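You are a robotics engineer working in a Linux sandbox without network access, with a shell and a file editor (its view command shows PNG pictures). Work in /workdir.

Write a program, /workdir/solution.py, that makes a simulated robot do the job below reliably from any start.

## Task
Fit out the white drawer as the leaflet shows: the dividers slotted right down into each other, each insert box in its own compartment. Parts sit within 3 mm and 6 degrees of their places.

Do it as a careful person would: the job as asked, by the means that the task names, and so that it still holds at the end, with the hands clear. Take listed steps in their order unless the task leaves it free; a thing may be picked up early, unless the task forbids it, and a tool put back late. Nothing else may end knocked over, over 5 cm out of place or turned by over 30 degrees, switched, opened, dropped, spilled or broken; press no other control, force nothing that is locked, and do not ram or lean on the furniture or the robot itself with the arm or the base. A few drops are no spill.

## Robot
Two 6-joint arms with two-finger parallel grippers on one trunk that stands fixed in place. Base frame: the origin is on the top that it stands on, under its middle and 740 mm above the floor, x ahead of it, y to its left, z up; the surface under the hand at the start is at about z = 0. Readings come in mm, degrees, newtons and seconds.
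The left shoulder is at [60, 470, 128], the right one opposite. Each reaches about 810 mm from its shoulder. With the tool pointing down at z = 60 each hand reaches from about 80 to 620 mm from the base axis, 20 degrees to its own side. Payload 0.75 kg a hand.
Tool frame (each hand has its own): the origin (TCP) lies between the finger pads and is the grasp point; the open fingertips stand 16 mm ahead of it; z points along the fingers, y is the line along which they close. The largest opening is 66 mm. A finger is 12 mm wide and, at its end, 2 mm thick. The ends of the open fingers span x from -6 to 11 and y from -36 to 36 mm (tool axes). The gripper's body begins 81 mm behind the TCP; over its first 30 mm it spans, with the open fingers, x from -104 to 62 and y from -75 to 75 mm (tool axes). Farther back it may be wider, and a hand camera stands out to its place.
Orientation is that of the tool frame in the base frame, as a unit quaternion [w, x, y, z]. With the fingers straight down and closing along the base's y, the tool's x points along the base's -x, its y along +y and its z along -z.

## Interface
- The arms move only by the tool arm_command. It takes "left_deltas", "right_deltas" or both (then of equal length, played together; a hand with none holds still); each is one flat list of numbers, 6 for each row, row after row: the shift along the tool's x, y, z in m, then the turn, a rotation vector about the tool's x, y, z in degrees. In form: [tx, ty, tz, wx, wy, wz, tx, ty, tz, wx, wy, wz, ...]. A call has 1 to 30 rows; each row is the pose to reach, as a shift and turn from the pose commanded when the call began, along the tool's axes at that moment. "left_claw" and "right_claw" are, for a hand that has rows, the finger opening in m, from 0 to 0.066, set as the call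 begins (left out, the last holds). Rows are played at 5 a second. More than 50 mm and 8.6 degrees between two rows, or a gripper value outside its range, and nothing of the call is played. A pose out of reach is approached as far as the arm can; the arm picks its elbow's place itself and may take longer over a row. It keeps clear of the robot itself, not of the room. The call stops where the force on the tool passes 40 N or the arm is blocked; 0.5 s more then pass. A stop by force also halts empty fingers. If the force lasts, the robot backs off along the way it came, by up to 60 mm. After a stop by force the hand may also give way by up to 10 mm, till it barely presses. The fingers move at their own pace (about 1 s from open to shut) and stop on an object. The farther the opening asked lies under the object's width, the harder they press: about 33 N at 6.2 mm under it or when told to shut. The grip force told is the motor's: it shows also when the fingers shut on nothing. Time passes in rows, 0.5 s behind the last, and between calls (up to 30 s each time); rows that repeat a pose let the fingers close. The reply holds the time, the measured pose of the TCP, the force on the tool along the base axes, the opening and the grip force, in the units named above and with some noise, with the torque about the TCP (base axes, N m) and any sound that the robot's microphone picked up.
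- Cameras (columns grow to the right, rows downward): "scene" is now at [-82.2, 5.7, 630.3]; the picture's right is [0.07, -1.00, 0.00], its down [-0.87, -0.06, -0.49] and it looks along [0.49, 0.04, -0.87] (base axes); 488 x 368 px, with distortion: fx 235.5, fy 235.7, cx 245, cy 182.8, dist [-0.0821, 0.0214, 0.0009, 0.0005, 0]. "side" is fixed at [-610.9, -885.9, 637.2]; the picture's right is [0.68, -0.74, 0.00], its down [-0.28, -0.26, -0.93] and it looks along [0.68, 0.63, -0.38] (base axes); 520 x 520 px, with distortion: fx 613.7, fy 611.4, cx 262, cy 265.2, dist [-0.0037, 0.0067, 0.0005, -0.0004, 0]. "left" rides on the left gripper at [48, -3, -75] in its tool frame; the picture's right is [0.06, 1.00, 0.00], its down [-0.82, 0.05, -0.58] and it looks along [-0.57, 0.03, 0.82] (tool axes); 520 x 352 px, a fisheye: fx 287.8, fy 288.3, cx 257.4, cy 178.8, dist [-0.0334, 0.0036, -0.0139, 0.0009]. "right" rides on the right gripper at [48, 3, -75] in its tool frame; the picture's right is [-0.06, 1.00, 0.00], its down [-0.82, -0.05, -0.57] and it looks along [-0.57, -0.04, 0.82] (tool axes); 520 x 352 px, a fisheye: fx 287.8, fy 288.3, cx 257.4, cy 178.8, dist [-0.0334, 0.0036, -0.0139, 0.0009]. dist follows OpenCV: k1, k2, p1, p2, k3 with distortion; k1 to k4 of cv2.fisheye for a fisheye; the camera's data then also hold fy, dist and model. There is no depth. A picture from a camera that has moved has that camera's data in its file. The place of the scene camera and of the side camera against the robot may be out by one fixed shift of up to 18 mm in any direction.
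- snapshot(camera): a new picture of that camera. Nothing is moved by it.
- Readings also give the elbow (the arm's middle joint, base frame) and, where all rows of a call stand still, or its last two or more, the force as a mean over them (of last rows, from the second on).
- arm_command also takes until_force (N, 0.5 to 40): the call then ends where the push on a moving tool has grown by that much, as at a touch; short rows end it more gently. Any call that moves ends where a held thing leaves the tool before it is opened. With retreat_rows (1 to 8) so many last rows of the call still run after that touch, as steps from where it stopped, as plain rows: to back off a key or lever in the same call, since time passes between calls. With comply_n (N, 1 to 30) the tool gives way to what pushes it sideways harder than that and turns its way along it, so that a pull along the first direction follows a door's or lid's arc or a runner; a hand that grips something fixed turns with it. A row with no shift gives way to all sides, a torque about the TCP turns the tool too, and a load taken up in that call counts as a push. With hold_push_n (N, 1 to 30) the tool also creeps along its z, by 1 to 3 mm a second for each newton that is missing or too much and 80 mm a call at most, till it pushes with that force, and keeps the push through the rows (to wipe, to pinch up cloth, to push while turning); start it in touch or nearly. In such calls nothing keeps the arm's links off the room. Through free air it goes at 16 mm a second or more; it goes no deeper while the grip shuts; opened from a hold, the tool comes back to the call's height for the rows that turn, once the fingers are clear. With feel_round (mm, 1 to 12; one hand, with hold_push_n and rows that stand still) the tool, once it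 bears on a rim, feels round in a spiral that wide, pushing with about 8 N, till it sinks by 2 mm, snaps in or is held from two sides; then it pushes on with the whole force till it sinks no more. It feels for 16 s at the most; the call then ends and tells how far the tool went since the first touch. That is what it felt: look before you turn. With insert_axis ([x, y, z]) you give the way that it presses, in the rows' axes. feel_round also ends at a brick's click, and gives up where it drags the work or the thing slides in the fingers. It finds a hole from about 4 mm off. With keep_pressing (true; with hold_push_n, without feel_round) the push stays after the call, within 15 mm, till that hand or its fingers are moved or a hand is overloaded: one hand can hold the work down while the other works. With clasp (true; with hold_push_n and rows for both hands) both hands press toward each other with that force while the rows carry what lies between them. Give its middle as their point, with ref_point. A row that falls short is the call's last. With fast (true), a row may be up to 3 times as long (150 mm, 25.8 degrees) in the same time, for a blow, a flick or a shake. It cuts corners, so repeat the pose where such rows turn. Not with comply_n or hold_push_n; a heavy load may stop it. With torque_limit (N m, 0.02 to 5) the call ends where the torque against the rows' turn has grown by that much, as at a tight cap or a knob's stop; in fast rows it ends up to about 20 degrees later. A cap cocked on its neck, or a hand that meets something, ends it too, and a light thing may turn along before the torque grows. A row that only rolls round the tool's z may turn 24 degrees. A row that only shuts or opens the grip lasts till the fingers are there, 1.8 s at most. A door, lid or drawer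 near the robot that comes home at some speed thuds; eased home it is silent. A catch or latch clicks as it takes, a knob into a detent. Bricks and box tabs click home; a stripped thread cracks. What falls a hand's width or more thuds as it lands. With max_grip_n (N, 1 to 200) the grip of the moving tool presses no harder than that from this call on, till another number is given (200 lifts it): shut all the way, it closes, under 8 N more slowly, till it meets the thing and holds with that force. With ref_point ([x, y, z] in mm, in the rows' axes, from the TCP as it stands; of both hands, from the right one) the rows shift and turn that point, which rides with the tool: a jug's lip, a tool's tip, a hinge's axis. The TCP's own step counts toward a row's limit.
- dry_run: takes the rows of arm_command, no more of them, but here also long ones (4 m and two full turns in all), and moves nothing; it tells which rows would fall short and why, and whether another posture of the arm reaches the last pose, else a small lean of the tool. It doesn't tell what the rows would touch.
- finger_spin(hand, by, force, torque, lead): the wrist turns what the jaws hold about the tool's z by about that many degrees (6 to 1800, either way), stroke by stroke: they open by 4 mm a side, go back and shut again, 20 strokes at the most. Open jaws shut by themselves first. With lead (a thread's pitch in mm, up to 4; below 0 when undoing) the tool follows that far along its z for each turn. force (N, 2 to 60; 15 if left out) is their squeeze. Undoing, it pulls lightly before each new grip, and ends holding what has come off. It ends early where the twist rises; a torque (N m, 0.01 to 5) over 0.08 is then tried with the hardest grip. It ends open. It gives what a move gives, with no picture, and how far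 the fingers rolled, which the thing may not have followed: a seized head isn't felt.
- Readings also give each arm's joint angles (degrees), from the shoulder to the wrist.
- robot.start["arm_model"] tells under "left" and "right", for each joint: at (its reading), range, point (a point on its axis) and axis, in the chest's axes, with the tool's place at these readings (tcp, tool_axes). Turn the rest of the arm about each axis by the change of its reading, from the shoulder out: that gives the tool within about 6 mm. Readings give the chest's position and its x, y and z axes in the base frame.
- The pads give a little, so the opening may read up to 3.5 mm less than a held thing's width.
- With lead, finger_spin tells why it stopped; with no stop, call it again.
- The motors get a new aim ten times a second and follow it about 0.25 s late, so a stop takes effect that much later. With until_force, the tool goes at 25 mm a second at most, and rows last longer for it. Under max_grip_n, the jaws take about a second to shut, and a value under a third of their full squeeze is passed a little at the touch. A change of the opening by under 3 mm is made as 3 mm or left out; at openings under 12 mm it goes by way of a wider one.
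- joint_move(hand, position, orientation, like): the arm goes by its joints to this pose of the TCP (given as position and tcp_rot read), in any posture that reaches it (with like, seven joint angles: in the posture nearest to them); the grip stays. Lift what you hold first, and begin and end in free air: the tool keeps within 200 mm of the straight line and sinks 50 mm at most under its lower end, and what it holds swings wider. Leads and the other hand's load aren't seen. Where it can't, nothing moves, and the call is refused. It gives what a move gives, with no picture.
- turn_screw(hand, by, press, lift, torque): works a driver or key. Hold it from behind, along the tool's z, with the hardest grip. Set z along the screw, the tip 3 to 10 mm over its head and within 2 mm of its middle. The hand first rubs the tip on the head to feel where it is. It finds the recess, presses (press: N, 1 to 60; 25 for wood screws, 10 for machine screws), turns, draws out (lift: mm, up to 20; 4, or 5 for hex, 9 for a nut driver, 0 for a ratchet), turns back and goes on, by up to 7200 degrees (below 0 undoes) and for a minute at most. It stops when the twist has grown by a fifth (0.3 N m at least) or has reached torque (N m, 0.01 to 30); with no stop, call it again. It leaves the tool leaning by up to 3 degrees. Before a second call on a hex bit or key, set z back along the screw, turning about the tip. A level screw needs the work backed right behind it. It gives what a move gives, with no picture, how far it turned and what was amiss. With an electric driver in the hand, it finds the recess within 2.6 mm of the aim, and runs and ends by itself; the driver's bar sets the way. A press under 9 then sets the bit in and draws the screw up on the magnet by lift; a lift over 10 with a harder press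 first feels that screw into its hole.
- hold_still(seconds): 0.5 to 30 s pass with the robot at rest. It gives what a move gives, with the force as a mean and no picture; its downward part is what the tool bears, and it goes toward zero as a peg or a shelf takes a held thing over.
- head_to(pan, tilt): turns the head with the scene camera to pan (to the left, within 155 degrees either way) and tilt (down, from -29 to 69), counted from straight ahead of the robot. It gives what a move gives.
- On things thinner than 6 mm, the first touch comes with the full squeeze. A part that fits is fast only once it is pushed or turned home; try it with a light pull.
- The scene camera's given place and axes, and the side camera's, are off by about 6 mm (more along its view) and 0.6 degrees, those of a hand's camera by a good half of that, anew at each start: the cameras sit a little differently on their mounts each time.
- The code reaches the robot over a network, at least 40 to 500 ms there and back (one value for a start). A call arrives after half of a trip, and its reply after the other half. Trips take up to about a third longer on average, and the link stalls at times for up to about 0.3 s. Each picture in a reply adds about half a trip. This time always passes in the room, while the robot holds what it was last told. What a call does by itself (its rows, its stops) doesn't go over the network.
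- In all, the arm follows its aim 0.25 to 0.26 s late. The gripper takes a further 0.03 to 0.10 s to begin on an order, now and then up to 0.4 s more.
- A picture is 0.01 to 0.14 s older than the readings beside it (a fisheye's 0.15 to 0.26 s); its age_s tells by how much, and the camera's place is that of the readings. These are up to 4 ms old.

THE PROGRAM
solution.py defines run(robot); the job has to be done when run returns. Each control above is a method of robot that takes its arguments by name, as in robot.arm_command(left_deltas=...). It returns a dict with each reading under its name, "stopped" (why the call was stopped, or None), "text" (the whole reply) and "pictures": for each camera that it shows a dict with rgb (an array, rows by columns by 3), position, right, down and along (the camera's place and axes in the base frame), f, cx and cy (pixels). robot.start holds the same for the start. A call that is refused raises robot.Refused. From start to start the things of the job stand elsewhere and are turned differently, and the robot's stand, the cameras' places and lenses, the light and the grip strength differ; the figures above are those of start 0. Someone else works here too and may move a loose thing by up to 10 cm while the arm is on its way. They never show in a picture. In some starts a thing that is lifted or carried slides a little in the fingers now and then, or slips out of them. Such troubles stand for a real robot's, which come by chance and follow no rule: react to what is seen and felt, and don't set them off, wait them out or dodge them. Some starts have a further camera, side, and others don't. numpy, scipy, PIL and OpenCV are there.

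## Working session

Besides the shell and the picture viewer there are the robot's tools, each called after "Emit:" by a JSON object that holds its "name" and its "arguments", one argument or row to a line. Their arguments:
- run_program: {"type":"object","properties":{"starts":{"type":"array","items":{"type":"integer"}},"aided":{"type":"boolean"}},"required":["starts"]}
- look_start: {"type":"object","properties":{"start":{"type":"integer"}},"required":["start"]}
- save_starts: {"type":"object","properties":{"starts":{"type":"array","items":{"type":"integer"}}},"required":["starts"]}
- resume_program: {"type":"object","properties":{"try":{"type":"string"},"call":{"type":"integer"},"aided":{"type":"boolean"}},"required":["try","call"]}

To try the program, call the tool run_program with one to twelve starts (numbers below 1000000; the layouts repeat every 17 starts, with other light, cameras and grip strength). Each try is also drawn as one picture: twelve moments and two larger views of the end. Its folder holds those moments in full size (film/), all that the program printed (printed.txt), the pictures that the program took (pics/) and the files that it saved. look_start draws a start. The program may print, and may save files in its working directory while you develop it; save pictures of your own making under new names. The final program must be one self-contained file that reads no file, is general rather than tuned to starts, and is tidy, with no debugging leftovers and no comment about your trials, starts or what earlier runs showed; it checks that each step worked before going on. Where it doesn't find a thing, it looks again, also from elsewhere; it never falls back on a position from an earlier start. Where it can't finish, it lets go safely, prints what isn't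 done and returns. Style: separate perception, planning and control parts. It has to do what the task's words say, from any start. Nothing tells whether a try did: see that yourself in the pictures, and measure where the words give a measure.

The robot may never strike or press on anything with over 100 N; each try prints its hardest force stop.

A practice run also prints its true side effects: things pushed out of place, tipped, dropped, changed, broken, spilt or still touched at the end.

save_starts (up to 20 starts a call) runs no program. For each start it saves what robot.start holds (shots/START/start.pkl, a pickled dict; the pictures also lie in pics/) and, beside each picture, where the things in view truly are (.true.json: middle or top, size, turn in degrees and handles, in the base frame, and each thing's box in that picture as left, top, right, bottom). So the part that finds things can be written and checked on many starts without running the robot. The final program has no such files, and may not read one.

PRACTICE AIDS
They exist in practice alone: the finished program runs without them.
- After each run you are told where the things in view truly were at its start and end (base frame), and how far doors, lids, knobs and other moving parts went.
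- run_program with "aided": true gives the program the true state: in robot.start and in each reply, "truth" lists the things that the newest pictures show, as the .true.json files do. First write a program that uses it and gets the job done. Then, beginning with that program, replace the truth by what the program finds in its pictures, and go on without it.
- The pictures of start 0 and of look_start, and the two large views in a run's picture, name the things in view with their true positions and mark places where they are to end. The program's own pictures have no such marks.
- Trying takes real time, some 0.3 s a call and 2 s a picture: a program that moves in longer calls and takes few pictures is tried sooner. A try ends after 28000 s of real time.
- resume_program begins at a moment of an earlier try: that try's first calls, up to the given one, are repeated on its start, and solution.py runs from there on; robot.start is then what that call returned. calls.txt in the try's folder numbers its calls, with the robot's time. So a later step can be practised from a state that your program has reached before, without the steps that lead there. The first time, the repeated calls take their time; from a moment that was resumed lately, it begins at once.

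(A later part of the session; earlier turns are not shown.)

```bash
cd /workdir; cat src/f_survey.py src/g_world.py
```

```text
# ======================================================================
# Perception: finding things on the table and reading the leaflet
# ======================================================================

STANDING = np.array([1, 1, 0.002, 0.002, 0.002, 1])      # what may vary of a thing that stands on a level top
PLAN_CENTRE, PLAN_SCALE = np.array([126.3, 0, 69.7]), 0.514      # the plan from above, on the leaflet
COMPARTMENTS = [(PITCH * (column - 1.5), PITCH * (row - 1)) for row in range(3) for column in range(4)]
# For the things that stand on the table: the turns worth trying.
TURNS = {"drawer": range(0, 360, 15), "long holder": range(0, 180, 15), "short holder": range(0, 180, 15),
         "red": range(0, 90, 30), "blue": range(0, 90, 30)}


def in_reach(points):
    return (np.abs(np.asarray(points)[..., :2] - (370, 0)) < (350, 570)).all(-1)


def explained(view, things):
    """Mask of the pixels that show known things, but for the leaflet's foot: things may stand before that."""
    pixels = view.coarse(2)[0]
    distance, surface, _ = view.trace(things, pixels)
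    low = distance > np.linalg.norm(view.on_level(pixels, 15.0) - view.camera.world[:3, 3], axis=-1)
    mask = np.isfinite(distance) & ~((surface == PAPER) & low)
    return cv2.dilate(cv2.resize(mask.astype(np.uint8), tuple(view.picture.size)), np.ones((3, 3), np.uint8))


def standing_poses(view, others, group):
    """The poses on the table of group[0], with what rides on it, in which the colours match a view best."""
    root, things, yaws = group[0], others + group, TURNS[group[0].kind]
    scale = 2 if root.kind in BOXES else 4
    rest = View(view.picture, view.camera, view.hidden | explained(view, others))

    def slid(x, y, yaw, seen, drawn, reach, scale):
        root.local = on_table(x, y, yaw)
        likeness, shift = seen.match_colours(drawn, group, reach, scale)
        step = view.on_level(view.project(root.middle) + shift, root.middle[2]) - root.middle
        taken = any(other.contains(root.middle + step) for other in others if other.kind == root.kind)
        return likeness * (in_reach(root.middle + step) and not taken), x + step[0], y + step[1], yaw

    seeds, places = view.on_level(view.coarse(72)[0], 30.0).reshape(-1, 3), []
    for _, x, y, _ in sorted(slid(x, y, yaw, rest, group, 48, scale) for x, y, _ in seeds[in_reach(seeds)] for yaw in yaws)[::-1]:
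        if len(places) < 8 and all(np.hypot(x - place[0], y - place[1]) > 60 for place in places):
            places.append((x, y))
    spots = [max(slid(x, y, yaw, view, things, 16, scale) for yaw in yaws) for x, y in places]
    spots = [max(slid(x, y, yaw + way * yaws.step / 3, view, things, 8, scale // 2) for way in (-1, 0, 1))
             for _, x, y, yaw in spots]
    lookalikes = yaws if root.kind in BOXES else (0, 180) if root.kind == "drawer" else [0]
    return [on_table(x, y, yaw + way) for _, x, y, yaw in spots for way in lookalikes]


def colour_evidence(view, things, surfaces):
    """For each pixel of the halved picture, from 1 to -1: how much it is of the colour of one of the surfaces."""
    pixels, looks, shown = view.coarse(2)
    surface = view.trace(things, pixels)[1]
    valid = (shown > 0) & (surface != PAPER) & in_reach(view.on_level(pixels, 0.0))
    cast = np.median((looks - LOOKS[surface])[valid], 0) if valid.any() else 0
    unlike = np.linalg.norm(unshaded((looks - cast)[..., None, :] - LOOKS)[..., :2], axis=-1)
    own = np.isin(range(len(LOOKS)), surfaces)
    return np.float32(np.clip((unlike[..., ~own].min(-1) - unlike[..., own].min(-1)) / 0.1, -1, 1) * valid)


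class Relief:
    """How far the table reaches in an overview, and how high the things on it rise."""

    CELL, CORNER, CELLS = 2.0, np.array([0, -600]), (380, 600)

    def __init__(self, overview, things):
        cells = np.stack(np.meshgrid(*map(np.arange, self.CELLS)), -1) * self.CELL + self.CORNER
        heights, self.top = np.zeros((2, *cells.shape[:2]), np.float32)
        for thing in things:
            sky, T = thing.middle * (1, 1, 0) + 1e4 * Z, inverse(thing.world)
            near = np.linalg.norm(cells - sky[:2], axis=-1) < np.linalg.norm(np.ptp(thing.shape.extent, axis=0)) / 2
            rays = unit(np.insert(cells[near], 2, 0, axis=1) - sky)
            depth = -rays[:, 2] * thing.shape.cast(apply(T, sky), rays @ T[:3, :3].T)[0]
            heights[near] = np.maximum(heights[near], sky[2] - depth)
        self.heights = cv2.erode(heights, np.ones((3, 3)))
        bare = ndimage.binary_opening(colour_evidence(overview, things, [TABLE]) > 0.2, np.ones((5, 5)))
        points = (overview.on_level(overview.coarse(2)[0][bare], 0.0)[:, :2] - self.CORNER) / self.CELL
        if len(points):
            cv2.fillConvexPoly(self.top, cv2.convexHull(points.astype(np.int32)), 1)

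    def _read(self, layer, points):
        return sample(layer, (points[..., :2] - self.CORNER) / self.CELL, cv2.INTER_NEAREST)

    def over_table(self, points):
        return self._read(self.top, points)

    def clearance(self, points):
        return points[..., 2] - self._read(self.heights, points)


class Traces:
    """Where views, the last an overview, show a part's colour that no known thing explains; and how it may lie there."""

    def __init__(self, views, things, kind):
        self.kind, self.size = kind, np.ptp(SHAPES[kind].extent, axis=0)
        self.centring = pose(-SHAPES[kind].extent.mean(0))
        self.points, self.areas = map(np.vstack, zip(*self._skin()))
        self.relief = Relief(views[-1], things)
        self.maps = [(view, *self._evidence(view, things)) for view in views]

    def _skin(self):
        """Points over each face of the part's outline block, with the area and the normal that each stands for."""
        for axis, side in itertools.product(range(3), (-1, 1)):
            ticks = [((np.arange(count) + 0.5) / count - 0.5) * size for size, count in zip(self.size, self.size // 12 + 1)]
            ticks[axis] = [side * self.size[axis] / 2]
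            points = np.array(list(itertools.product(*ticks)))
            yield points, np.tile(side * np.eye(3)[axis] * self.size.prod() / self.size[axis] / len(points), (len(points), 1))

    def _evidence(self, view, things):
        """The colour's evidence, but none for it where known things have that colour too; and their distance."""
        pixels, own = view.coarse(2)[0], np.append(SHAPES[self.kind].surfaces, [OAK] * (self.kind in DIVIDERS))
        distance, surface, _ = view.trace(things, pixels)
        known = ndimage.binary_dilation(np.isin(surface, own), np.ones((3, 3)))
        evidence = np.minimum(colour_evidence(view, things, own), ~known * self.relief.over_table(view.on_level(pixels, 0.0)))
        return evidence, np.float32(np.minimum(distance, 1e4))

    def _placed(self, poses):
        return np.einsum("nij,pj->npi", poses[:, :3, :3], self.points) + poses[:, None, :3, 3]

    def score(self, poses):
        """The area of unexplained colour that the part would explain, for poses of its middle."""
        points, areas, total = self._placed(poses), np.einsum("nij,pj->npi", poses[:, :3, :3], self.areas), 0
        for view, evidence, depth in self.maps:
            sight, pixels = view.camera.world[:3, 3] - points, (view.project(points) - 0.5) / 2
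            distance = np.linalg.norm(sight, axis=-1)
            shown = (distance < sample(depth, pixels, cv2.INTER_NEAREST) + 5) & view.picture.covers(2 * pixels)
            total = total + (np.maximum((areas * sight).sum(-1), 0) / distance * shown * sample(evidence, pixels)).sum(1)
        return total / len(self.maps)

    def hover(self, poses):
        """How far the part would be over what lies beneath it."""
        return self.relief.clearance(self._placed(poses)).min(1)

    def poses(self):
        """The likeliest poses, from a random search."""
        dice, spots = np.random.default_rng(0), []
        for view, evidence, _ in self.maps:
            weight = np.maximum(cv2.blur(evidence, (2, 2)), 1e-3).ravel().astype(float) ** 3
            spots.append(view.on_level(dice.choice(view.coarse(2)[0].reshape(-1, 2), 2500, p=weight / weight.sum()), 25.0))
        spots = np.vstack(spots)
        angles = dice.uniform(0, 180, (len(spots), 3)) * (1, 0, 1)
        angles[::2, 2] = 90 * np.round(angles[::2, 2] / 90)
        along = Rotation.from_euler("ZYX", angles, degrees=True).apply(X) * (self.size[0] - 30)
        states = np.c_[(spots + along * dice.uniform(-0.5, 0.5, (len(spots), 1)))[:, :2], angles]

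        def laid(states):
            poses = np.tile(pose(), (len(states), 1, 1))
            poses[:, :3, :3], poses[:, :2, 3] = Rotation.from_euler("ZYX", states[:, 2:], degrees=True).as_matrix(), states[:, :2]
            poses[:, 2, 3] = -self.hover(poses)
            return poses

        states = states[np.argsort(-self.score(laid(states)))[:80]]
        for stride in np.geomspace(14, 1, 14):
            steps = dice.normal(0, stride, (12, *states.shape)) * (dice.random((12, *states.shape)) < 0.6)
            tries = np.r_[[states], states + steps * (1, 1, 100 / self.size[0], 60 / self.size[0], 2.5)]
            scores = self.score(laid(tries.reshape(-1, 5))).reshape(tries.shape[:2])
            states = tries[scores.argmax(0), np.arange(len(states))]
        kept = []
        for new in laid(states)[np.argsort(-scores.max(0))]:
            if len(kept) < 4 and all(cdist(*self._placed(np.array([new, old]))).min(1).max() > 14 for old in kept):
                kept.append(new)
        flips = [turn(X, 0), turn(X, 180)] + [turn(axis, way) for axis in (X, Y) for way in (-90, 90)] * (self.kind in BOXES)
        poses = [middle @ flip @ self.centring for middle in kept for flip in flips]
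        return [T for T in poses if T[2, 2] > -0.8]         # a short fall does not stand it on its head


def misplaced_slots(view, things, divider):
    """The move, along or over, that brings a divider's slots to where a view of its face shows them; None if they are."""
    T = divider.world
    slots, depths = (SHORT_AT, (29, 34, 39)) if divider.kind == "long" else (LONG_AT, (6, 11, 16))
    eye = apply(inverse(T), view.camera.world[:3, 3])
    shifts = sorted(range(-60, 61, 2), key=abs)
    moves = [pose(X * shift) @ flip for flip in (pose(), above(turn(X, 180), BOARD_HEIGHT)) for shift in shifts]
    points = np.array([[[(x + aside, 0, z) for z in depths] for x in slots] for aside in (-9, 0, 9)])
    points = np.stack([apply(move, points) for move in moves], 1) + Y * np.sign(eye[1]) * BOARD / 2
    pixels = view.project(apply(T, points))
    shown = (view.shows(pixels) & (np.abs(unit(eye - points)[..., 1]) > 0.4)
             & (view.trace(things, pixels)[0] > np.linalg.norm(eye - points, axis=-1) - 5))
    before, slot, after = looks_of(sample(view.picture.rgb, pixels)) * TELLING
    contrast = np.linalg.norm(slot - (before + after) / 2, axis=-1) - 2 * np.linalg.norm(before - after, axis=-1)
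    contrast = np.sqrt(np.maximum(contrast * shown.all(0), 0).min(-1)).sum(-1)
    note('  slots', contrast[:5].max(), contrast.max(), contrast.argmax())
    return moves[contrast.argmax()] if contrast.max() > 1.3 * contrast[:5].max() + 0.2 else None


def best_fit(belief, views, others, group, candidates, doubt, weigh):
    """Fits group[0], with what rides on it, from each candidate pose: the best one's merit, support and belief."""
    root, things = group[0], others + group
    start, results = belief.save(), [(0.0, 0.0, 0.0, None)]
    for candidate in candidates:
        root.local = candidate
        belief.reset(root, doubt, inverse(candidate) @ on_table(*root.middle[:2], yaw_of(candidate), root.middle[2]))
        fit = belief.fit(views, things, group, (14, 10, 6, 3, 3) if views[0].picture.fisheye else (8, 4, 3, 3))
        merit = fit.support() * np.mean([view.match_colours(things, group, 0, 1 + view.picture.fisheye)[0] for view in views])
        results.append((merit * weigh(fit), merit, fit.support(), belief.save()))
        belief.restore(start)
    return max(results, key=lambda result: result[0])[1:]


def find_standing(belief, views, others, group, within):
    """The belief with group[0] and its riders at their place on the table, or None if they aren't seen."""
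    root, last = group[0], group[0].local
    candidates = [last] + [T for T in standing_poses(views[0], others, group) if gap(last, T)[0] < within]
    root.local = last

    def weigh(fit):
        return (not any(other.contains(root.middle) for other in others)) * fit.in_view().sum() ** 0.3

    merit, support, found = best_fit(belief, views, others, group, candidates,
                                     spread(8, TURNS[root.kind].step / 3) * STANDING, weigh)
    note('search', root.kind, merit, support)
    return found if support > 0.7 and merit > 0.35 else None


def find_fallen(belief, views, others, part, nests):
    """The same for a part that may lie any way up, on anything."""
    traces = Traces(views, others, part.kind)
    candidates = traces.poses() + nests
    most = traces.score(candidates @ inverse(traces.centring)).max()

    def weigh(fit):
        middle = (part.local @ inverse(traces.centring))[None]
        likely = (abs(traces.hover(middle)[0]) < 25) * (1.25 if tilt_of(part.local) < 10 else 1.0)
        return likely * np.clip(traces.score(middle)[0] / most + 0.3, 0, 1) * max(fit.evidence(), 0) ** 0.3

    merit, support, found = best_fit(belief, views, others, [part], candidates if most > 100 else [], spread(5, 7), weigh)
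    note('search', part.kind, merit, support, most)
    return found if support > 0.7 and merit > 0.4 else None


def find_leaflet(belief, view, leaflet):
    """The same for the leaflet: its print is slid along all planes that lean as it does and face the robot."""
    cell, reach = 6, 400
    x, z = np.meshgrid(np.arange(SHEET_WIDTH) - SHEET_WIDTH / 2, np.arange(SHEET_HEIGHT // cell * cell))
    ink = sum(dark * (x >= x0) * (x < x1) * (z >= z0) * (z < z1) for x0, x1, z0, z1, dark in SHEET_PRINT)
    ink = cv2.resize(ink, None, fx=1 / cell, fy=1 / cell, interpolation=cv2.INTER_AREA)
    rows, columns = np.indices(np.add(ink.shape, (0, 2 * reach // cell))) + 0.5
    strip = np.dstack([columns * cell - reach - SHEET_WIDTH / 2, 0 * rows, rows * cell])
    darkness = -looks_of(cv2.GaussianBlur(view.picture.rgb, (0, 0), 0.8))[..., 2]

    def swept(yaw, distance):
        plane = turn(Z, yaw) @ pose(Y * distance) @ turn(X, -SHEET_LEAN)
        pixels = view.project(apply(plane, strip))
        seen = cv2.morphologyEx(sample(darkness, pixels), cv2.MORPH_TOPHAT, np.ones((19, 19)))
        score, overlap = correlate([np.minimum(seen, 1)], view.shows(pixels), [ink], np.ones(ink.shape))
        score *= np.sqrt(overlap / ink.size)
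        return score.max(), yaw, distance, plane @ pose(X * (score.argmax() * cell - reach))

    _, yaw, distance, _ = max(swept(yaw, distance) for yaw in range(-130, -49, 10) for distance in range(250, 750, 10))
    score, _, _, leaflet.local = max(swept(yaw + a, distance + b) for a in range(-6, 7) for b in range(-16, 17, 2))
    note('search', 'leaflet', score, 0)
    return belief.save() if score > 0.45 else None


def read_plan(view, things, leaflet):
    """The compartments (x, y in the drawer) that the plan gives to each colour, or None if it can't be read."""
    patch = np.array(list(itertools.product((-5, 0, 5), [0], (-5, 0, 5))))
    centres = PLAN_CENTRE + PLAN_SCALE * np.insert(COMPARTMENTS, 1, 0, axis=1)
    pixels = view.project(apply(leaflet.world, centres[:, None] + patch))
    shown = view.shows(pixels) & (view.trace(things, pixels)[1] == PAPER)
    colours = looks_of(sample(view.picture.rgb, pixels))[..., :2]
    colours -= np.median(colours, (0, 1))
    plan = {}
    for kind, surface in zip(BOXES, (RED, BLUE)):
        share = colours @ LOOKS[surface, :2] / (LOOKS[surface, :2] ** 2).sum()
        votes = ((share > 0.35) & shown).sum(1)
        plan[kind] = [place for place, vote, seen in zip(COMPARTMENTS, votes, shown.sum(1)) if vote > seen / 2]
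    return plan if all(len(places) == 2 for places in plan.values()) else None


# ======================================================================
# Perception: the picture of the world that the program keeps
# ======================================================================

IN_GRIP = np.array([1, 0.06, 1, 0.03, 1, 0.02])      # what may vary of a part between the fingers, in the tool's axes


class World:
    """The hands, the cameras and the things, with what is known of their places."""

    JOINT_DOUBT = np.radians([0.8, 0.8, 1.2, 3.0, 3.0, 3.0])
    JOINT_DRIFT = np.radians([0.25, 0.45, 0.45, 0.65, 0.65, 0.5])       # over a radian of travel
    SEEN, CLEARLY_SEEN = 0.55, 0.82       # shares of a thing's edges that have to be found
    MOVED = 150.0       # how far from its last place a standing thing is looked for

    def __init__(self, start):
        self.belief, self.things, self.hands, self.cameras = Belief(), [], {}, {}
        for name in HANDS:
            hand = self.hands[name] = Hand(name, Chain(start["arm_model"][name], np.round(start["chest position"])))
            hand.read(start)
            self.belief.reset(hand, self.JOINT_DOUBT)
        self.drawer, self.leaflet = Frame(pose(), kind="drawer"), Frame(pose(), kind="leaflet")
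        self.missing, self.plan = [self.drawer, self.leaflet], None
        self.met, self.missed, self.failed_grips = set(), set(), []
        for kind, slots in HOLDER_SLOTS.items():
            holder = Frame(pose(), kind=kind + " holder")
            self.missing += [holder] + [Frame(pose((0, y, HOLDER_FLOOR)), holder, kind) for y in slots]
        self.missing += [Frame(pose(), kind=kind) for kind in BOXES * 2]
        for thing in self.missing:
            self.belief.reset(thing, spread((1, 0.4, 0.05), (1, 0.05, 0.3)))

    def read(self, reply):
        for hand in self.hands.values():
            before = hand.motors
            hand.read(reply)
            travel = np.linalg.norm(hand.motors - before)
            self.belief.loosen(hand, self.JOINT_DRIFT * (0.03 + min(travel, 1.0)))

    def of_kind(self, *kinds):
        return [thing for thing in self.things if thing.kind in kinds]

    def riders(self, frame):
        return [thing for thing in self.things if thing.rides_on(frame)]

    def standing(self):
        return [thing for thing in self.things if not isinstance(thing.parent, Hand)]

    def balls(self, hand):
        return arm_balls(hand.chain, hand.joints, hand.opening)

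    def mount_camera(self, hand, shots):
        """Places a hand's camera from (picture, opening) pairs, the last of them taken just now."""
        given = inverse(hand.chain.forward(hand.motors)) @ shots[-1][0].given
        mount, support = fit_mount(given, shots)
        note('mount', support)
        if support > 0.4:
            self.cameras[hand.name] = Frame(mount, hand)
        return hand.name in self.cameras

    def view(self, name, picture):
        if name not in self.cameras:
            self.cameras[name] = Frame(picture.given)
            self.belief.reset(self.cameras[name], spread(10, 0.6))
        view = View(picture, self.cameras[name])
        for hand in self.hands.values():
            own = hand.name == name
            view.hidden |= finger_mask(view, hand.world, hand.opening) if own else ball_mask(view, self.balls(hand))
        return view

    def blur(self, view, thing):
        """How many pixels a thing may be off in a view (one standard deviation)."""
        points = np.repeat(apply(thing.world, thing.shape.corners), 2, 0)
        _, _, gain = view.across(points, np.tile(view.camera.world[:3, :2].T, (8, 1)), thing.shape.grain)
        frames = [frame for frame in self.belief.frames if thing.rides_on(frame) or view.camera.rides_on(frame)]
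        J = np.hstack([view.slopes(frame, points, gain, [thing] * len(points)) for frame in frames])
        return np.sqrt(np.quantile(((J @ self.belief.doubt(*frames)) * J).sum(1), 0.75))

    def shake(self, thing, shift, degrees):
        """Allows for a thing having shifted and turned in the ways that its footing, or the grip, leaves open."""
        if isinstance(thing.parent, Hand):
            self.belief.loosen(thing, spread(shift, degrees) * IN_GRIP, inverse(thing.local) @ backed(FINGERTIPS, 5))
        else:
            stands = thing.parent is None and not thing.fallen
            self.belief.loosen(thing, spread(shift, degrees) * (STANDING if stands else 1))

    def track(self, views, focus):
        """Refines everything from new views, searching ever more widely for `focus`. Tells whether it is there."""
        tracked = [focus] + [thing for thing in self.standing() if thing not in (focus, self.leaflet)]
        for thing in tracked:
            if thing.parent is None:
                self.shake(thing, 0.15, 0.08)
        start, results = self.belief.save(), []
        for surprise in (0, 1, 3):
            self.belief.restore(start)
            for thing in filter(focus.rides_on, self.things):
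                loose = thing.kind in PARTS and thing.parent not in self.things
                self.shake(thing, *np.multiply(surprise, (4, 4) if loose else (1.5, 0.8)))
            for hand in self.hands.values():
                self.belief.loosen(hand, self.JOINT_DRIFT * surprise / 2)
            blur = max(self.blur(view, focus) for view in views)
            if blur > 7 or surprise > 1:
                fit = self.belief.fit(views, self.things, tracked, (14, 10, 4, 3), slide=44 + 8 * surprise)
            else:
                fit = self.belief.fit(views, self.things, tracked, (14, 7, 3, 3) if blur > 2 else (7, 3, 3))
            note_fit(fit, focus, blur)
            if fit.support(focus) > self.SEEN + 0.04 * surprise:
                results.append((fit.support(focus) + fit.support() - 0.05 * surprise, self.belief.save()))
            if min(fit.support(focus), fit.support()) > self.CLEARLY_SEEN:
                break
        self.belief.restore(max(results, key=lambda result: result[0])[1] if results else start)
        return bool(results)

    def realign(self, view, part):
        """Sets a fallen divider right by its slots, and tells whether that was needed."""
        move = misplaced_slots(view, self.things, part) if part.fallen and part.kind in DIVIDERS else None
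        if move is not None:
            part.local = part.local @ move
            self.belief.reset(part, spread(2, 2))
            self.track([view], part)
        return move is not None

    def lose(self, thing):
        lost = self.riders(thing)
        self.missing += lost
        self.things = [other for other in self.things if other not in lost]
        thing.attach(None)

    def admit(self, thing):
        self.things += [other for other in self.missing if other.rides_on(thing)]
        self.missing = [other for other in self.missing if other not in self.things]
        self.met.update(self.things)

    def miss(self, thing):
        """Gives up a standing thing that is not seen. Of a divider in its holder, the holder is doubted first."""
        if thing in self.standing():
            in_holder = thing.parent in self.of_kind(thing.kind + " holder")
            self.lose(thing.parent if in_holder and thing not in self.missed else thing)
            self.missed.add(thing)

    def take_stock(self, view):
        """Counts as missing whatever stood on the table and is no longer where it was."""
        loose = [thing for thing in self.things if thing.parent is None]
        for thing in loose:
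            self.shake(thing, 1.0, 0.4)
        if loose:
            fit = self.belief.fit([view], self.things, self.of_kind(*TURNS, *DIVIDERS), (5, 3, 3))
            note('stock', *['%s %.2f' % (thing.kind, fit.support(thing)) for thing in self.things])
            for thing in loose:
                if fit.support(*self.riders(thing)) < (self.SEEN if thing.kind in PARTS else self.CLEARLY_SEEN):
                    self.lose(thing)

    def inspect(self, views):
        """Counts as missing, and returns, the parts that close views should show in the drawer and don't."""
        parts = [thing for thing in self.things if thing.parent is self.drawer]
        for part in parts:
            self.shake(part, 0.5, 0.4)
        fit = self.belief.fit(views, self.things, [self.drawer] + parts, (7, 3, 3))
        note('inspect', fit.support(self.drawer), *['%s %.2f/%d z%.1f' % (p.kind[0], fit.support(p), fit.in_view(p).sum(), p.local[2, 3] - FLOOR) for p in parts])
        gone = [part for part in parts if fit.in_view(part).sum() > 5 and fit.support(part) < fit.support(self.drawer) - 0.45]
        for part in gone:
            self.lose(part)
        return gone

    def wanted(self):
        """The missing things, the parts last, but for those that ride on another."""
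        return sorted((thing for thing in self.missing if thing.parent is None), key=lambda thing: thing.kind in PARTS)

    def seats(self, kind):
        """Where the parts of a kind belong, in the drawer's frame."""
        if kind in BOXES:
            return [pose((x, y, FLOOR)) for x, y in self.plan[kind]]
        return [pose((0, y, FLOOR)) for y in LONG_AT] if kind == "long" else [on_table(x, 0, 90, FLOOR) for x in SHORT_AT]

    def nests(self, part):
        """The free slots and seats that a part may have dropped into."""
        nests = [holder.world @ pose((0, y, HOLDER_FLOOR))
                 for holder in self.of_kind(part.kind + " holder") for y in HOLDER_SLOTS[part.kind]]
        nests += [drawer.world @ seat for drawer in self.of_kind("drawer") if self.plan for seat in self.seats(part.kind)]
        return [nest for nest in nests if all(gap(nest, other.world)[0] > 15 for other in self.of_kind(part.kind))]

    def guess(self, view, part):
        """Where a view suggests that a missing part is."""
        return apply(Traces([view], self.things, part.kind).poses()[0], part.shape.extent.mean(0))

    def search(self, views, thing, fallen=False):
        """Looks for a missing thing, with what rides on it, and tells whether it is found."""
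        if thing is self.leaflet:
            found = find_leaflet(self.belief, views[0], thing)
        elif fallen:
            found = find_fallen(self.belief, views, self.things, thing, self.nests(thing))
        else:
            group = [thing] + [other for other in self.missing if other.parent is thing]
            found = find_standing(self.belief, views, self.things, group, self.MOVED if thing in self.met else np.inf)
        if found:
            self.belief.restore(found)
            self.admit(thing)
            if thing is self.leaflet:
                thing.attach(self.cameras["scene"])       # it shares that camera's corrections
            if fallen:
                self._settle(views[0], thing)
            note('! found' if fallen else 'found', thing.kind, thing.middle, yaw_of(thing.world), tilt_of(thing.world))
        return bool(found)

    def _settle(self, view, part):
        """Works out how, and in what, a part that has been found again rests."""
        part.local = above(part.local, max(0, -apply(part.local, part.shape.corners)[:, 2].min()))
        part.fallen = tilt_of(part.local) > 10
        self.realign(view, part)
        hosts = [thing for thing in self.of_kind("drawer", part.kind + " holder") if thing.contains(part.local[:3, 3])]
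        part.attach(hosts[0] if hosts and not part.fallen else None)
        self.belief.reset(part, spread(2, 2))

    def read_leaflet(self, view):
        """Reads the plan, unless that is known; tells whether it is now."""
        if self.plan is None:
            self.lose(self.leaflet)
            if self.search([view], self.leaflet):
                self.plan = read_plan(view, self.things, self.leaflet)
        return self.plan is not None
```

```bash
cd /workdir; cat src/h_plan.py src/i_arm.py
```

```text
# ======================================================================
# Planning: reach, clearance, grips, look-outs and routes
# ======================================================================

DOWN = turn(Y, 180)                     # the tool, pointing down
LEAST_BEND = np.radians(20)             # of the elbow
WIDEST, TAKE_ROOM, LET_GO_ROOM = 66.0, 20.0, 12.0       # the fingers' opening, and what they leave round a part
MAST = np.vstack([beads((50, 0, 20), (50, 0, 60), 48, 2), beads((45, 0, 90), (-150, 0, 550), 24, 14)])


def posture(hand, tool, spare=0.0):
    """Joint angles for a tool pose, or None if that leaves less than `spare` degrees to a limit."""
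    chain, joints = hand.chain, hand.chain.solve(tool)
    if joints is None or joints[2] - chain.crook < LEAST_BEND + np.radians(spare):
        return None
    room = (joints - hand.error - chain.limits.T) * [[1], [-1]]
    return joints if room.min() > np.radians(2 + spare) else None


def posture_near(hand, tool):
    """Like posture, but leans the tool as far as it takes to reach the point."""
    outward = unit((tool[:3, 3] - hand.chain.shoulder) * (1, 1, 0))
    for lean in sorted(range(-30, 41, 2), key=abs):
        joints = posture(hand, pose(tool[:3, 3], turn(np.cross(outward, Z), lean)[:3, :3] @ tool[:3, :3]))
        if joints is not None:
            return joints
    return None


def distance_to(things, balls):
    """The least distance from spheres to things and to the table."""
    least = (balls[:, 2] - balls[:, 3]).min()
    for thing in things:
        centres = apply(inverse(thing.world), balls[:, :3])[:, None]
        outside = np.maximum(np.maximum(thing.shape.low - centres, centres - thing.shape.high), 0)
        least = min(least, (np.sqrt((outside ** 2).sum(-1).min(1)) - balls[:, 3]).min())
    return least


def distance_between(balls, others):
    return (cdist(balls[:, :3], others[:, :3]) - balls[:, 3:] - others[:, 3]).min()


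def outline_balls(thing):
    """Points over a part, in its own frame."""
    low, high = thing.shape.extent
    points = list(itertools.product(*[np.linspace(a, b, int((b - a) / 25) + 2) for a, b in zip(low, high)]))
    return np.c_[points, np.zeros(len(points))]


def clearance(world, hand, joints):
    """How far an arm in a posture, with what it holds, stays from everything else."""
    held, T = world.riders(hand), hand.chain.forward(joints)
    other, = [arm for arm in world.hands.values() if arm is not hand]
    balls = np.vstack(arm_balls(hand.chain, joints, hand.opening)
                      + [moved_balls(T @ part.local, outline_balls(part)) for part in held])
    return min(distance_to([thing for thing in world.things if thing not in held], balls),
               distance_between(balls, MAST), distance_between(balls, np.vstack(world.balls(other))) - 15)


def route(world, hand, goal, wanted=30.0):
    """Postures from where the arm is to the goal, with straight joint moves between them; None if there is no way."""
    start, dice = hand.joints, np.random.default_rng(0)
    ends = [(hand.chain.forward(q)[:3, 3], clearance(world, hand, q)) for q in (start, goal)]

    def free(a, b):
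        steps = np.linspace(a, b, int(np.abs((b - a) * (1, 1, 1, 0.6, 0.6, 0.3)).max() / 0.05) + 3)[1:-1]
        for q in dice.permutation(steps):
            point = hand.chain.forward(q)[:3, 3]
            needed = min(wanted, *[room - 4 + 0.15 * np.linalg.norm(point - end) for end, room in ends])
            if clearance(world, hand, q) < needed:
                return False
        return True

    if free(start, goal):
        return [goal]
    for boldness in np.linspace(0.1, 1.0, 150):
        stops = np.linspace(start, goal, 2 + dice.integers(1, 3))[1:-1]
        stops = stops + boldness * dice.normal((0, -0.4, 0, 0, 0, 0), (0.5, 0.4, 0.4, 0, 0.2, 0.6), stops.shape)
        stops = np.clip(stops, *(hand.chain.limits + (0.3, -0.3)).T)
        way = [start, *stops, goal]
        if all(clearance(world, hand, q) > wanted for q in stops) and all(map(free, way, way[1:])):
            return way[1:]
    return None


def resting(kind, roll):
    """The pose of a part that is rolled about its x axis and rests on the table, with its middle over the origin."""
    rolled = turn(X, roll) @ pose(-SHAPES[kind].extent.mean(0))
    return above(rolled, -apply(rolled, SHAPES[kind].corners)[:, 2].min())


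def grips(kind, rolls=(0,)):
    """Tool poses on a part, from above as it stands or lies rolled over, each with what speaks against it."""
    for roll in rolls:
        lies = roll % 180 != 0
        if kind in BOXES:
            spots, leans, height = [0.0], range(-30, 31, 10), BOX - 20 if lies else BOX_HEIGHT - 13
            ways = [twin @ inverse(resting(kind, roll)) @ turn(Z, yaw)
                    for twin in twins(kind, pose()) for yaw in ((90, 270) if lies else [0])]
        else:
            spots = (-81.0, -27.0, 27.0, 81.0) if kind == "long" else (-52.0, 0.0, 52.0)
            leans, height = (range(-20, 21, 10), 0.0) if lies else (range(-40, 41, 5), 23.0)
            ways = [inverse(resting(kind, roll)) @ turn(Z, yaw) for yaw in (0, 180)]
        for way, spot, lean in itertools.product(ways, spots, leans):
            grip = way @ pose((spot, 0, height)) @ DOWN @ turn(Y, lean) @ inverse(FINGERTIPS)
            yield grip, (spot / 45) ** 2 + spot / 200 + (lean / 15) ** 2 + (roll != 0)


def thickness(part, grip):
    """The part's size between the fingers."""
    return np.ptp(part.shape.extent, axis=0)[np.abs(grip[:3, 1]).argmax()]


def opening_for(part, grip, room):
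    return min(thickness(part, grip) + room, WIDEST)


def strain(hand, tool, away, opening, things):
    """What speaks against working at a tool pose and leaving it for the pose `away`; infinite if it can't be done."""
    low, high = posture(hand, tool, 5), posture(hand, away, 5)
    if low is None or high is None:
        return np.inf
    balls = np.vstack(arm_balls(hand.chain, low, opening))
    room = min(distance_to(things, balls), distance_between(balls, MAST))
    stretch = np.degrees(min(low[2], high[2]) - hand.chain.crook)
    return np.inf if room < 1.5 else 3 / room + (25 / stretch) ** 2 + (low[5] / 3) ** 2


def twins(kind, place):
    """The poses in which a part looks the same."""
    return [place @ turn(Z, yaw) for yaw in range(0, 360, 90 if kind in BOXES else 180)]


def easiest_first(options):
    return sorted((option for option in options if option[0] < np.inf), key=lambda option: option[0])


def holds(world, part, rolls=(0,)):
    """(cost, hand, grip) for each way to get hold of a part."""
    if isinstance(part.parent, Hand):
        return [(0.0, part.parent, inverse(part.local))]
    others, options = [thing for thing in world.things if thing is not part], []
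    for hand, (grip, cost) in itertools.product(world.hands.values(), grips(part.kind, rolls)):
        tool = backed(part.world @ grip, 5)
        cost += 4 * sum(np.all(np.less(gap(tool, failed), (15, 25))) for failed in world.failed_grips)
        if tool[2, 2] < -0.5:
            options.append((cost + strain(hand, tool, above(tool, 20), opening_for(part, grip, TAKE_ROOM), others), hand, grip))
    return easiest_first(options)


def placings(world, hand, part, grip, seat):
    """(cost, the part's pose in the drawer) for each way to put a held part in a seat."""
    others, options = [thing for thing in world.things if thing is not part], []
    for twin in twins(part.kind, seat):
        lift = max(FRONT_TOP + 2 - (twin @ grip @ FINGERTIPS)[2, 3], 0) if part.kind in BOXES else 0
        tool = above(world.drawer.world @ twin @ grip, lift)
        options.append((strain(hand, tool, above(tool, 60), opening_for(part, grip, LET_GO_ROOM), others), twin))
    return easiest_first(options)


def let_go_height(world, tool):
    """How far above the pose that seats a box the tool has to stop, so that the fingers open over the walls."""
    fingers = np.vstack([finger for room in np.linspace(0, LET_GO_ROOM, 4) for finger in gripper_balls(BOX + room)[:2]])
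    return next((height for height in range(30)
                 if distance_to(world.standing(), moved_balls(above(tool, height), fingers)) > 2.5), 30)


def plan_transfer(world, parts, seats):
    """The easiest (hand, part, grip, seat) of the best way to share the parts out among the seats, or None."""
    best = {}
    for i, part in enumerate(parts):
        for (take, hand, grip), (j, seat) in itertools.product(holds(world, part), enumerate(seats)):
            record = best.get((i, j), [np.inf])[0]
            for put, twin in placings(world, hand, part, grip, seat)[:1] if take < record else ():
                if take + put < record:
                    best[i, j] = take + put, hand, part, grip, twin
    pairings = [[best[pair] for pair in enumerate(order) if pair in best]
                for order in itertools.permutations(range(max(len(parts), len(seats))))]
    transfers = min(pairings, key=lambda pairing: (-len(pairing), sum(transfer[0] for transfer in pairing)))
    return easiest_first(transfers)[0][1:] if transfers else None


def plan_meeting(world, part, giver, hold, taker, grip):
    """A pose in the air at which two hands can both hold a part, or None."""
    ours = moved_balls(hold, np.vstack(gripper_balls(opening_for(part, hold, TAKE_ROOM))))
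    theirs = np.vstack(gripper_balls(opening_for(part, grip, TAKE_ROOM)))
    if min(distance_between(ours, moved_balls(backed(grip, away), theirs)) for away in (0, 30, 60)) < 8:
        return None
    down, across = unit(hold[:3, 2] + grip[:3, 2]), unit(hold[:3, 2] - grip[:3, 2]) * np.sign(taker.chain.shoulder[1])
    level = pose(rotation=np.array([np.cross(down, across), across, -down])) @ pose(-part.shape.extent.mean(0))
    others, options = [thing for thing in world.things if thing is not part], []
    for x, y, yaw in itertools.product((240, 300, 360), (-50, 0, 50), (-30, 0, 30)):
        meeting = on_table(x, y, yaw, 170) @ level
        tools = [(giver, meeting @ hold), (taker, meeting @ grip)]
        cost = sum(strain(hand, tool, backed(tool, 85), WIDEST, others) for hand, tool in tools)
        if cost < np.inf and distance_to(others, moved_balls(meeting, outline_balls(part))) > 30:
            options.append((cost + abs(yaw) / 100 + abs(y) / 500, meeting))
    return easiest_first(options)[0][1] if options else None


def plan_handover(world, parts, seats):
    """For a part that no hand can fit alone: (giver, hold, meeting) and (taker, part, grip, seat), or None."""
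    options = []
    for part, taker in itertools.product(parts, world.hands.values()):
        gives = [option for option in holds(world, part, (0, 90, 180, 270)) if option[1] is not taker]
        for (grip, cost), seat in itertools.product(grips(part.kind), seats if gives else ()):
            for (put, twin), (take, giver, hold) in itertools.product(placings(world, taker, part, grip, seat)[:1], gives):
                if -0.3 < hold[:3, 2] @ grip[:3, 2] < 0.8:
                    options.append((take + cost + put, part, giver, hold, taker, grip, twin))
    for _, part, giver, hold, taker, grip, twin in easiest_first(options):
        meeting = plan_meeting(world, part, giver, hold, taker, grip)
        if meeting is not None:
            return (giver, hold, meeting), (taker, part, grip, twin)
    return None


def plan_rest(world, hand, part):
    """A tool pose that sets a held part down on a free piece of the table, or None."""
    grip, others, options = inverse(part.local), [thing for thing in world.things if thing is not part], []
    stance = min((resting(part.kind, roll) @ twin for roll in (0, 90, 180) for twin in twins(part.kind, pose())),
                 key=lambda stance: (stance @ grip)[2, 2])
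    for x, y, yaw in itertools.product(range(150, 500, 50), range(-400, 401, 50), range(0, 360, 45)):
        place = on_table(x, y, yaw) @ stance
        tool = above(place @ grip, 8)
        if posture(hand, tool) is not None and distance_to(others, moved_balls(above(place, 25), outline_balls(part))) > 24:
            options.append((strain(hand, tool, above(tool, 90), WIDEST, others), place @ grip))
    return next((tool for _, tool in easiest_first(options)), None)


def plan_lookout(world, hand, target, along, busy):
    """A posture from which a hand's camera sees a point well, looking a little aslant of the direction `along`.

    The other arm takes up the spheres `busy`.
    """
    mount, options = world.cameras[hand.name].local, []
    for bearing, height, reach in itertools.product(range(0, 360, 15), (30, 42, 54), (220, 260, 300, 360)):
        camera = pose(target) @ turn(Z, bearing) @ turn(X, 90 + height) @ pose(-Z * reach) @ turn(X, -3)
        joints = posture(hand, camera @ inverse(mount), 8)
        if joints is not None and distance_to([world.leaflet], beads(camera[:3, 3], target, 10, 12)[:-2]) > 0:
            aslant = np.degrees(np.arccos(min(abs(unit(camera[:2, 2]) @ along[:2]), 1)))
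            options.append((reach + 1.5 * abs(aslant - 28) + abs(height - 42), joints))
    for _, joints in easiest_first(options):
        balls = np.vstack(arm_balls(hand.chain, joints, WIDEST))
        if distance_between(balls, np.vstack([busy, MAST])) > 45 and distance_to(world.standing(), balls) > 35:
            return joints
    return None


def parking(hand):
    side = np.sign(hand.chain.shoulder[1])
    return hand.chain.solve(on_table(250, side * 400, -side * 20, 260) @ DOWN)


def sits(world, part, seat):
    """Whether a part is right down in a seat; the walls round it then leave it less play than the task allows."""
    spot = inverse(world.drawer.world @ seat) @ part.world
    shift, angle = min((gap(twin, spot) for twin in twins(part.kind, pose())), key=lambda miss: miss[1])
    return not isinstance(part.parent, Hand) and spot[2, 3] < 2.4 and shift < 8 and angle < 5


def obstructs(world, part):
    """Whether a loose part lies in or over the drawer."""
    points = apply(inverse(world.drawer.world) @ part.world, outline_balls(part)[:, :3])
    return (np.abs(points[:, :2]) < (HALF_LENGTH + GROOVE_DEPTH, HALF_WIDTH)).all(1).any()


def work_left(world):
    """(kind, loose parts, empty seats) for each step of the leaflet that is not done yet."""
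    steps = []
    for kind in PARTS:
        parts, seats = world.of_kind(kind), world.seats(kind)
        loose = [part for part in parts if not any(sits(world, part, seat) for seat in seats)]
        empty = [seat for seat in seats if not any(sits(world, part, seat) for part in parts)]
        steps += [(kind, loose, empty)] * bool(empty)
    return steps


# ======================================================================
# Control: moving the arms
# ======================================================================

BOX_SQUEEZE = 16        # N


class Trouble(Exception):
    """A step did not work."""


class Play:
    """Learns how far the motors stay from their aims.

    Its unknowns: how the pose that the robot holds as commanded differs from ours (6), each joint's bias (6) and
    friction (6), and what the arm's weight adds to the shoulder's bias and friction (2).
    """

    JITTER = np.radians([0.11, 0.15, 0.24, 0.15, 0.22, 0.18])

    def __init__(self, hand):
        self.hand = hand
        self.state = np.radians(np.r_[np.zeros(6), 0, 0, 0.1, 0, 0, 0, 0.28, 0.27, 0.37, 0.13, 0.07, 0.27, 1.7, 0.6])
        self.covariance = np.diag(np.radians(np.r_[np.zeros(6), np.full(6, 0.2), np.full(6, 0.05), 0.2, 0.05]) ** 2)
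        self.lose_track()

    def lose_track(self):
        """The commanded pose is no longer known, only that it is near the tool's."""
        self.anchor, self.state[:6] = self.hand.world[:3, 3], 0
        self.covariance[:6] = self.covariance[:, :6] = 0
        self.covariance[:6, :6] = np.diag(spread((3, 3, 7), 0.8) ** 2)

    def _terms(self, joints, directions):
        _, points, axes = self.hand.chain.frames(joints)
        shifted = np.linalg.inv(np.hstack([np.cross(axes, self.anchor - points), axes]).T)
        weight = np.eye(6)[1] * (np.linalg.norm((points[2:4] - points[1])[:, :2], axis=1) @ (0.00083, 0.00129))
        return np.c_[shifted, np.eye(6), -np.diag(directions), weight, -weight * directions]

    def lag(self, joints, directions):
        return self._terms(joints, directions) @ self.state

    def variance(self, joints, directions):
        terms = self._terms(joints, directions)
        return terms @ self.covariance @ terms.T + np.diag(self.JITTER ** 2)

    def drift(self, travel):
        self.covariance[6:12, 6:12] += np.diag((self.JITTER * (0.08 + min(travel, 0.3))) ** 2)

    def learn(self, joints, directions, lag):
        moved = directions != 0
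        terms = self._terms(joints, directions)[moved]
        gain = np.linalg.solve(self.variance(joints, directions)[np.ix_(moved, moved)], terms @ self.covariance).T
        self.state = self.state + gain @ (lag[moved] - terms @ self.state)
        self.covariance = self.covariance - gain @ terms @ self.covariance


class Arm:
    """Drives one arm so that its hand truly gets to the wanted postures."""

    ROWS = 28         # in one call

    def __init__(self, robot, world, name):
        self.robot, self.world, self.name, self.hand = robot, world, name, world.hands[name]
        self.aim, self.play = self.hand.motors, Play(self.hand)

    def send(self, aims, claw=None, **options):
        """Plays one row for each set of joint aims."""
        chain = self.hand.chain
        for first in range(0, len(aims), self.ROWS):
            batch = aims[first:first + self.ROWS]
            rows = np.array([offset(chain.forward(self.aim), chain.forward(aim)) for aim in batch])
            options[self.name + "_deltas"] = np.c_[rows[:, :3] / 1000, np.degrees(rows[:, 3:])].ravel().tolist()
            if claw is not None:
                options[self.name + "_claw"] = claw / 1000
            try:
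                reply = self.robot.arm_command(**options)
            except self.robot.Refused as refusal:
                raise Trouble(f"a move was refused: {refusal}") from refusal
            self.world.read(reply)
            self.aim = batch[-1]
            if reply["stopped"]:
                self.play.lose_track()
                self.aim = self.hand.motors - self.play.lag(self.hand.motors, np.zeros(6))
                raise Trouble(reply["stopped"])

    def follow(self, postures, free=True, claw=None):
        """Goes through postures, one a row, leading each joint by its lag. In `free` air the lags are learnt."""
        motors = np.vstack([self.hand.motors, np.array(postures) - self.hand.error])
        aims, mark, directions = [], motors[0], np.zeros(6)
        for row in motors[1:]:
            moves = np.abs(row - mark) > np.radians(0.02)
            mark, directions = np.where(moves, row, mark), np.where(moves, np.sign(row - mark), directions)
            aims.append(row - self.play.lag(row, directions))
        self.play.drift(np.linalg.norm(motors[-1] - motors[0]))
        self.send(aims + aims[-1:] * 2, claw)
        if free:
            self.play.learn(self.hand.motors, directions, self.hand.motors - self.aim)

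    def travel(self, goal, claw=None):
        """Goes to a posture on a route clear of everything."""
        stops = route(self.world, self.hand, goal)
        if stops is None:
            raise Trouble(f"the {self.name} arm finds no clear way")
        postures = [self.hand.joints]
        for stop in stops:
            start = postures[-1]
            poses = [self.hand.chain.forward(q) for q in np.linspace(start, stop, 9)]
            rows = int(8 * (np.max(list(map(gap, poses, poses[1:])), 0) / (28, 5.2)).max()) + 3
            postures += [start + (stop - start) * t * t * (3 - 2 * t) for t in np.linspace(0, 1, rows + 1)[1:]]
        self.follow(postures[1:], claw=claw)

    def reach(self, tool):
        joints = posture_near(self.hand, tool)
        if joints is None:
            raise Trouble(f"a place is out of the {self.name} arm's reach")
        return joints

    def trace(self, tools, free=True, claw=None):
        """Goes through tool poses, one a row."""
        self.follow([self.reach(tool) for tool in tools], free, claw)

    def glide(self, tool, pace=12.0, free=True, claw=None):
        """Goes straight to a tool pose, by `pace` mm a row."""
        start = self.hand.world
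        rows = int(max(np.divide(gap(start, tool), (pace, pace / 3)))) + 2
        self.trace([nudge(start, offset(start, tool) * t) for t in np.linspace(0, 1, rows + 1)[1:]], free, claw)

    def inch(self, point, goal, leeway, free=True):
        """A small move of a pose that rides on the hand toward a goal, given the leeway along each of its axes.

        Every joint that moves brings its own scatter, so only those are used that gain more than they spoil.
        """
        rider = inverse(self.hand.world) @ point
        J = np.array([offset(point, nudge(self.hand.world, column * 1e-4) @ rider) for column in self.hand.basis().T])
        J, miss = J.T / 1e-4 / leeway[:, None], offset(point, goal) / leeway
        scatter = np.diag(self.play.variance(self.hand.motors, np.zeros(6))) * (J ** 2).sum(0)

        def tried(used):
            step = np.linalg.solve((J * used).T @ (J * used) + np.eye(6) / np.radians(6) ** 2, (J * used).T @ miss)
            return ((miss - J @ step) ** 2).sum() + scatter @ used, step

        _, step = min(map(tried, list(itertools.product((0, 1), repeat=6))[1:]), key=lambda option: option[0])
        self.follow([self.hand.joints + step * t for t in (0.5, 1.0)], free)

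    def grip(self, opening, **options):
        self.send([self.aim] * 5, opening, **options)

    def let_go(self, room):
        """Opens by so much. Fingers that are hemmed in would lift what they press on, so they ease off and rise first."""
        before = self.hand.opening
        for _ in range(4):
            self.grip(min(before + room, WIDEST), max_grip_n=200)
            if self.hand.opening > min(before + room, WIDEST) - 2:
                return
            self.grip(max(before - 4, 0), max_grip_n=BOX_SQUEEZE)
            self.glide(above(self.hand.world, 6), pace=3, free=False)
        raise Trouble(f"the {self.name} hand's fingers do not open")
```

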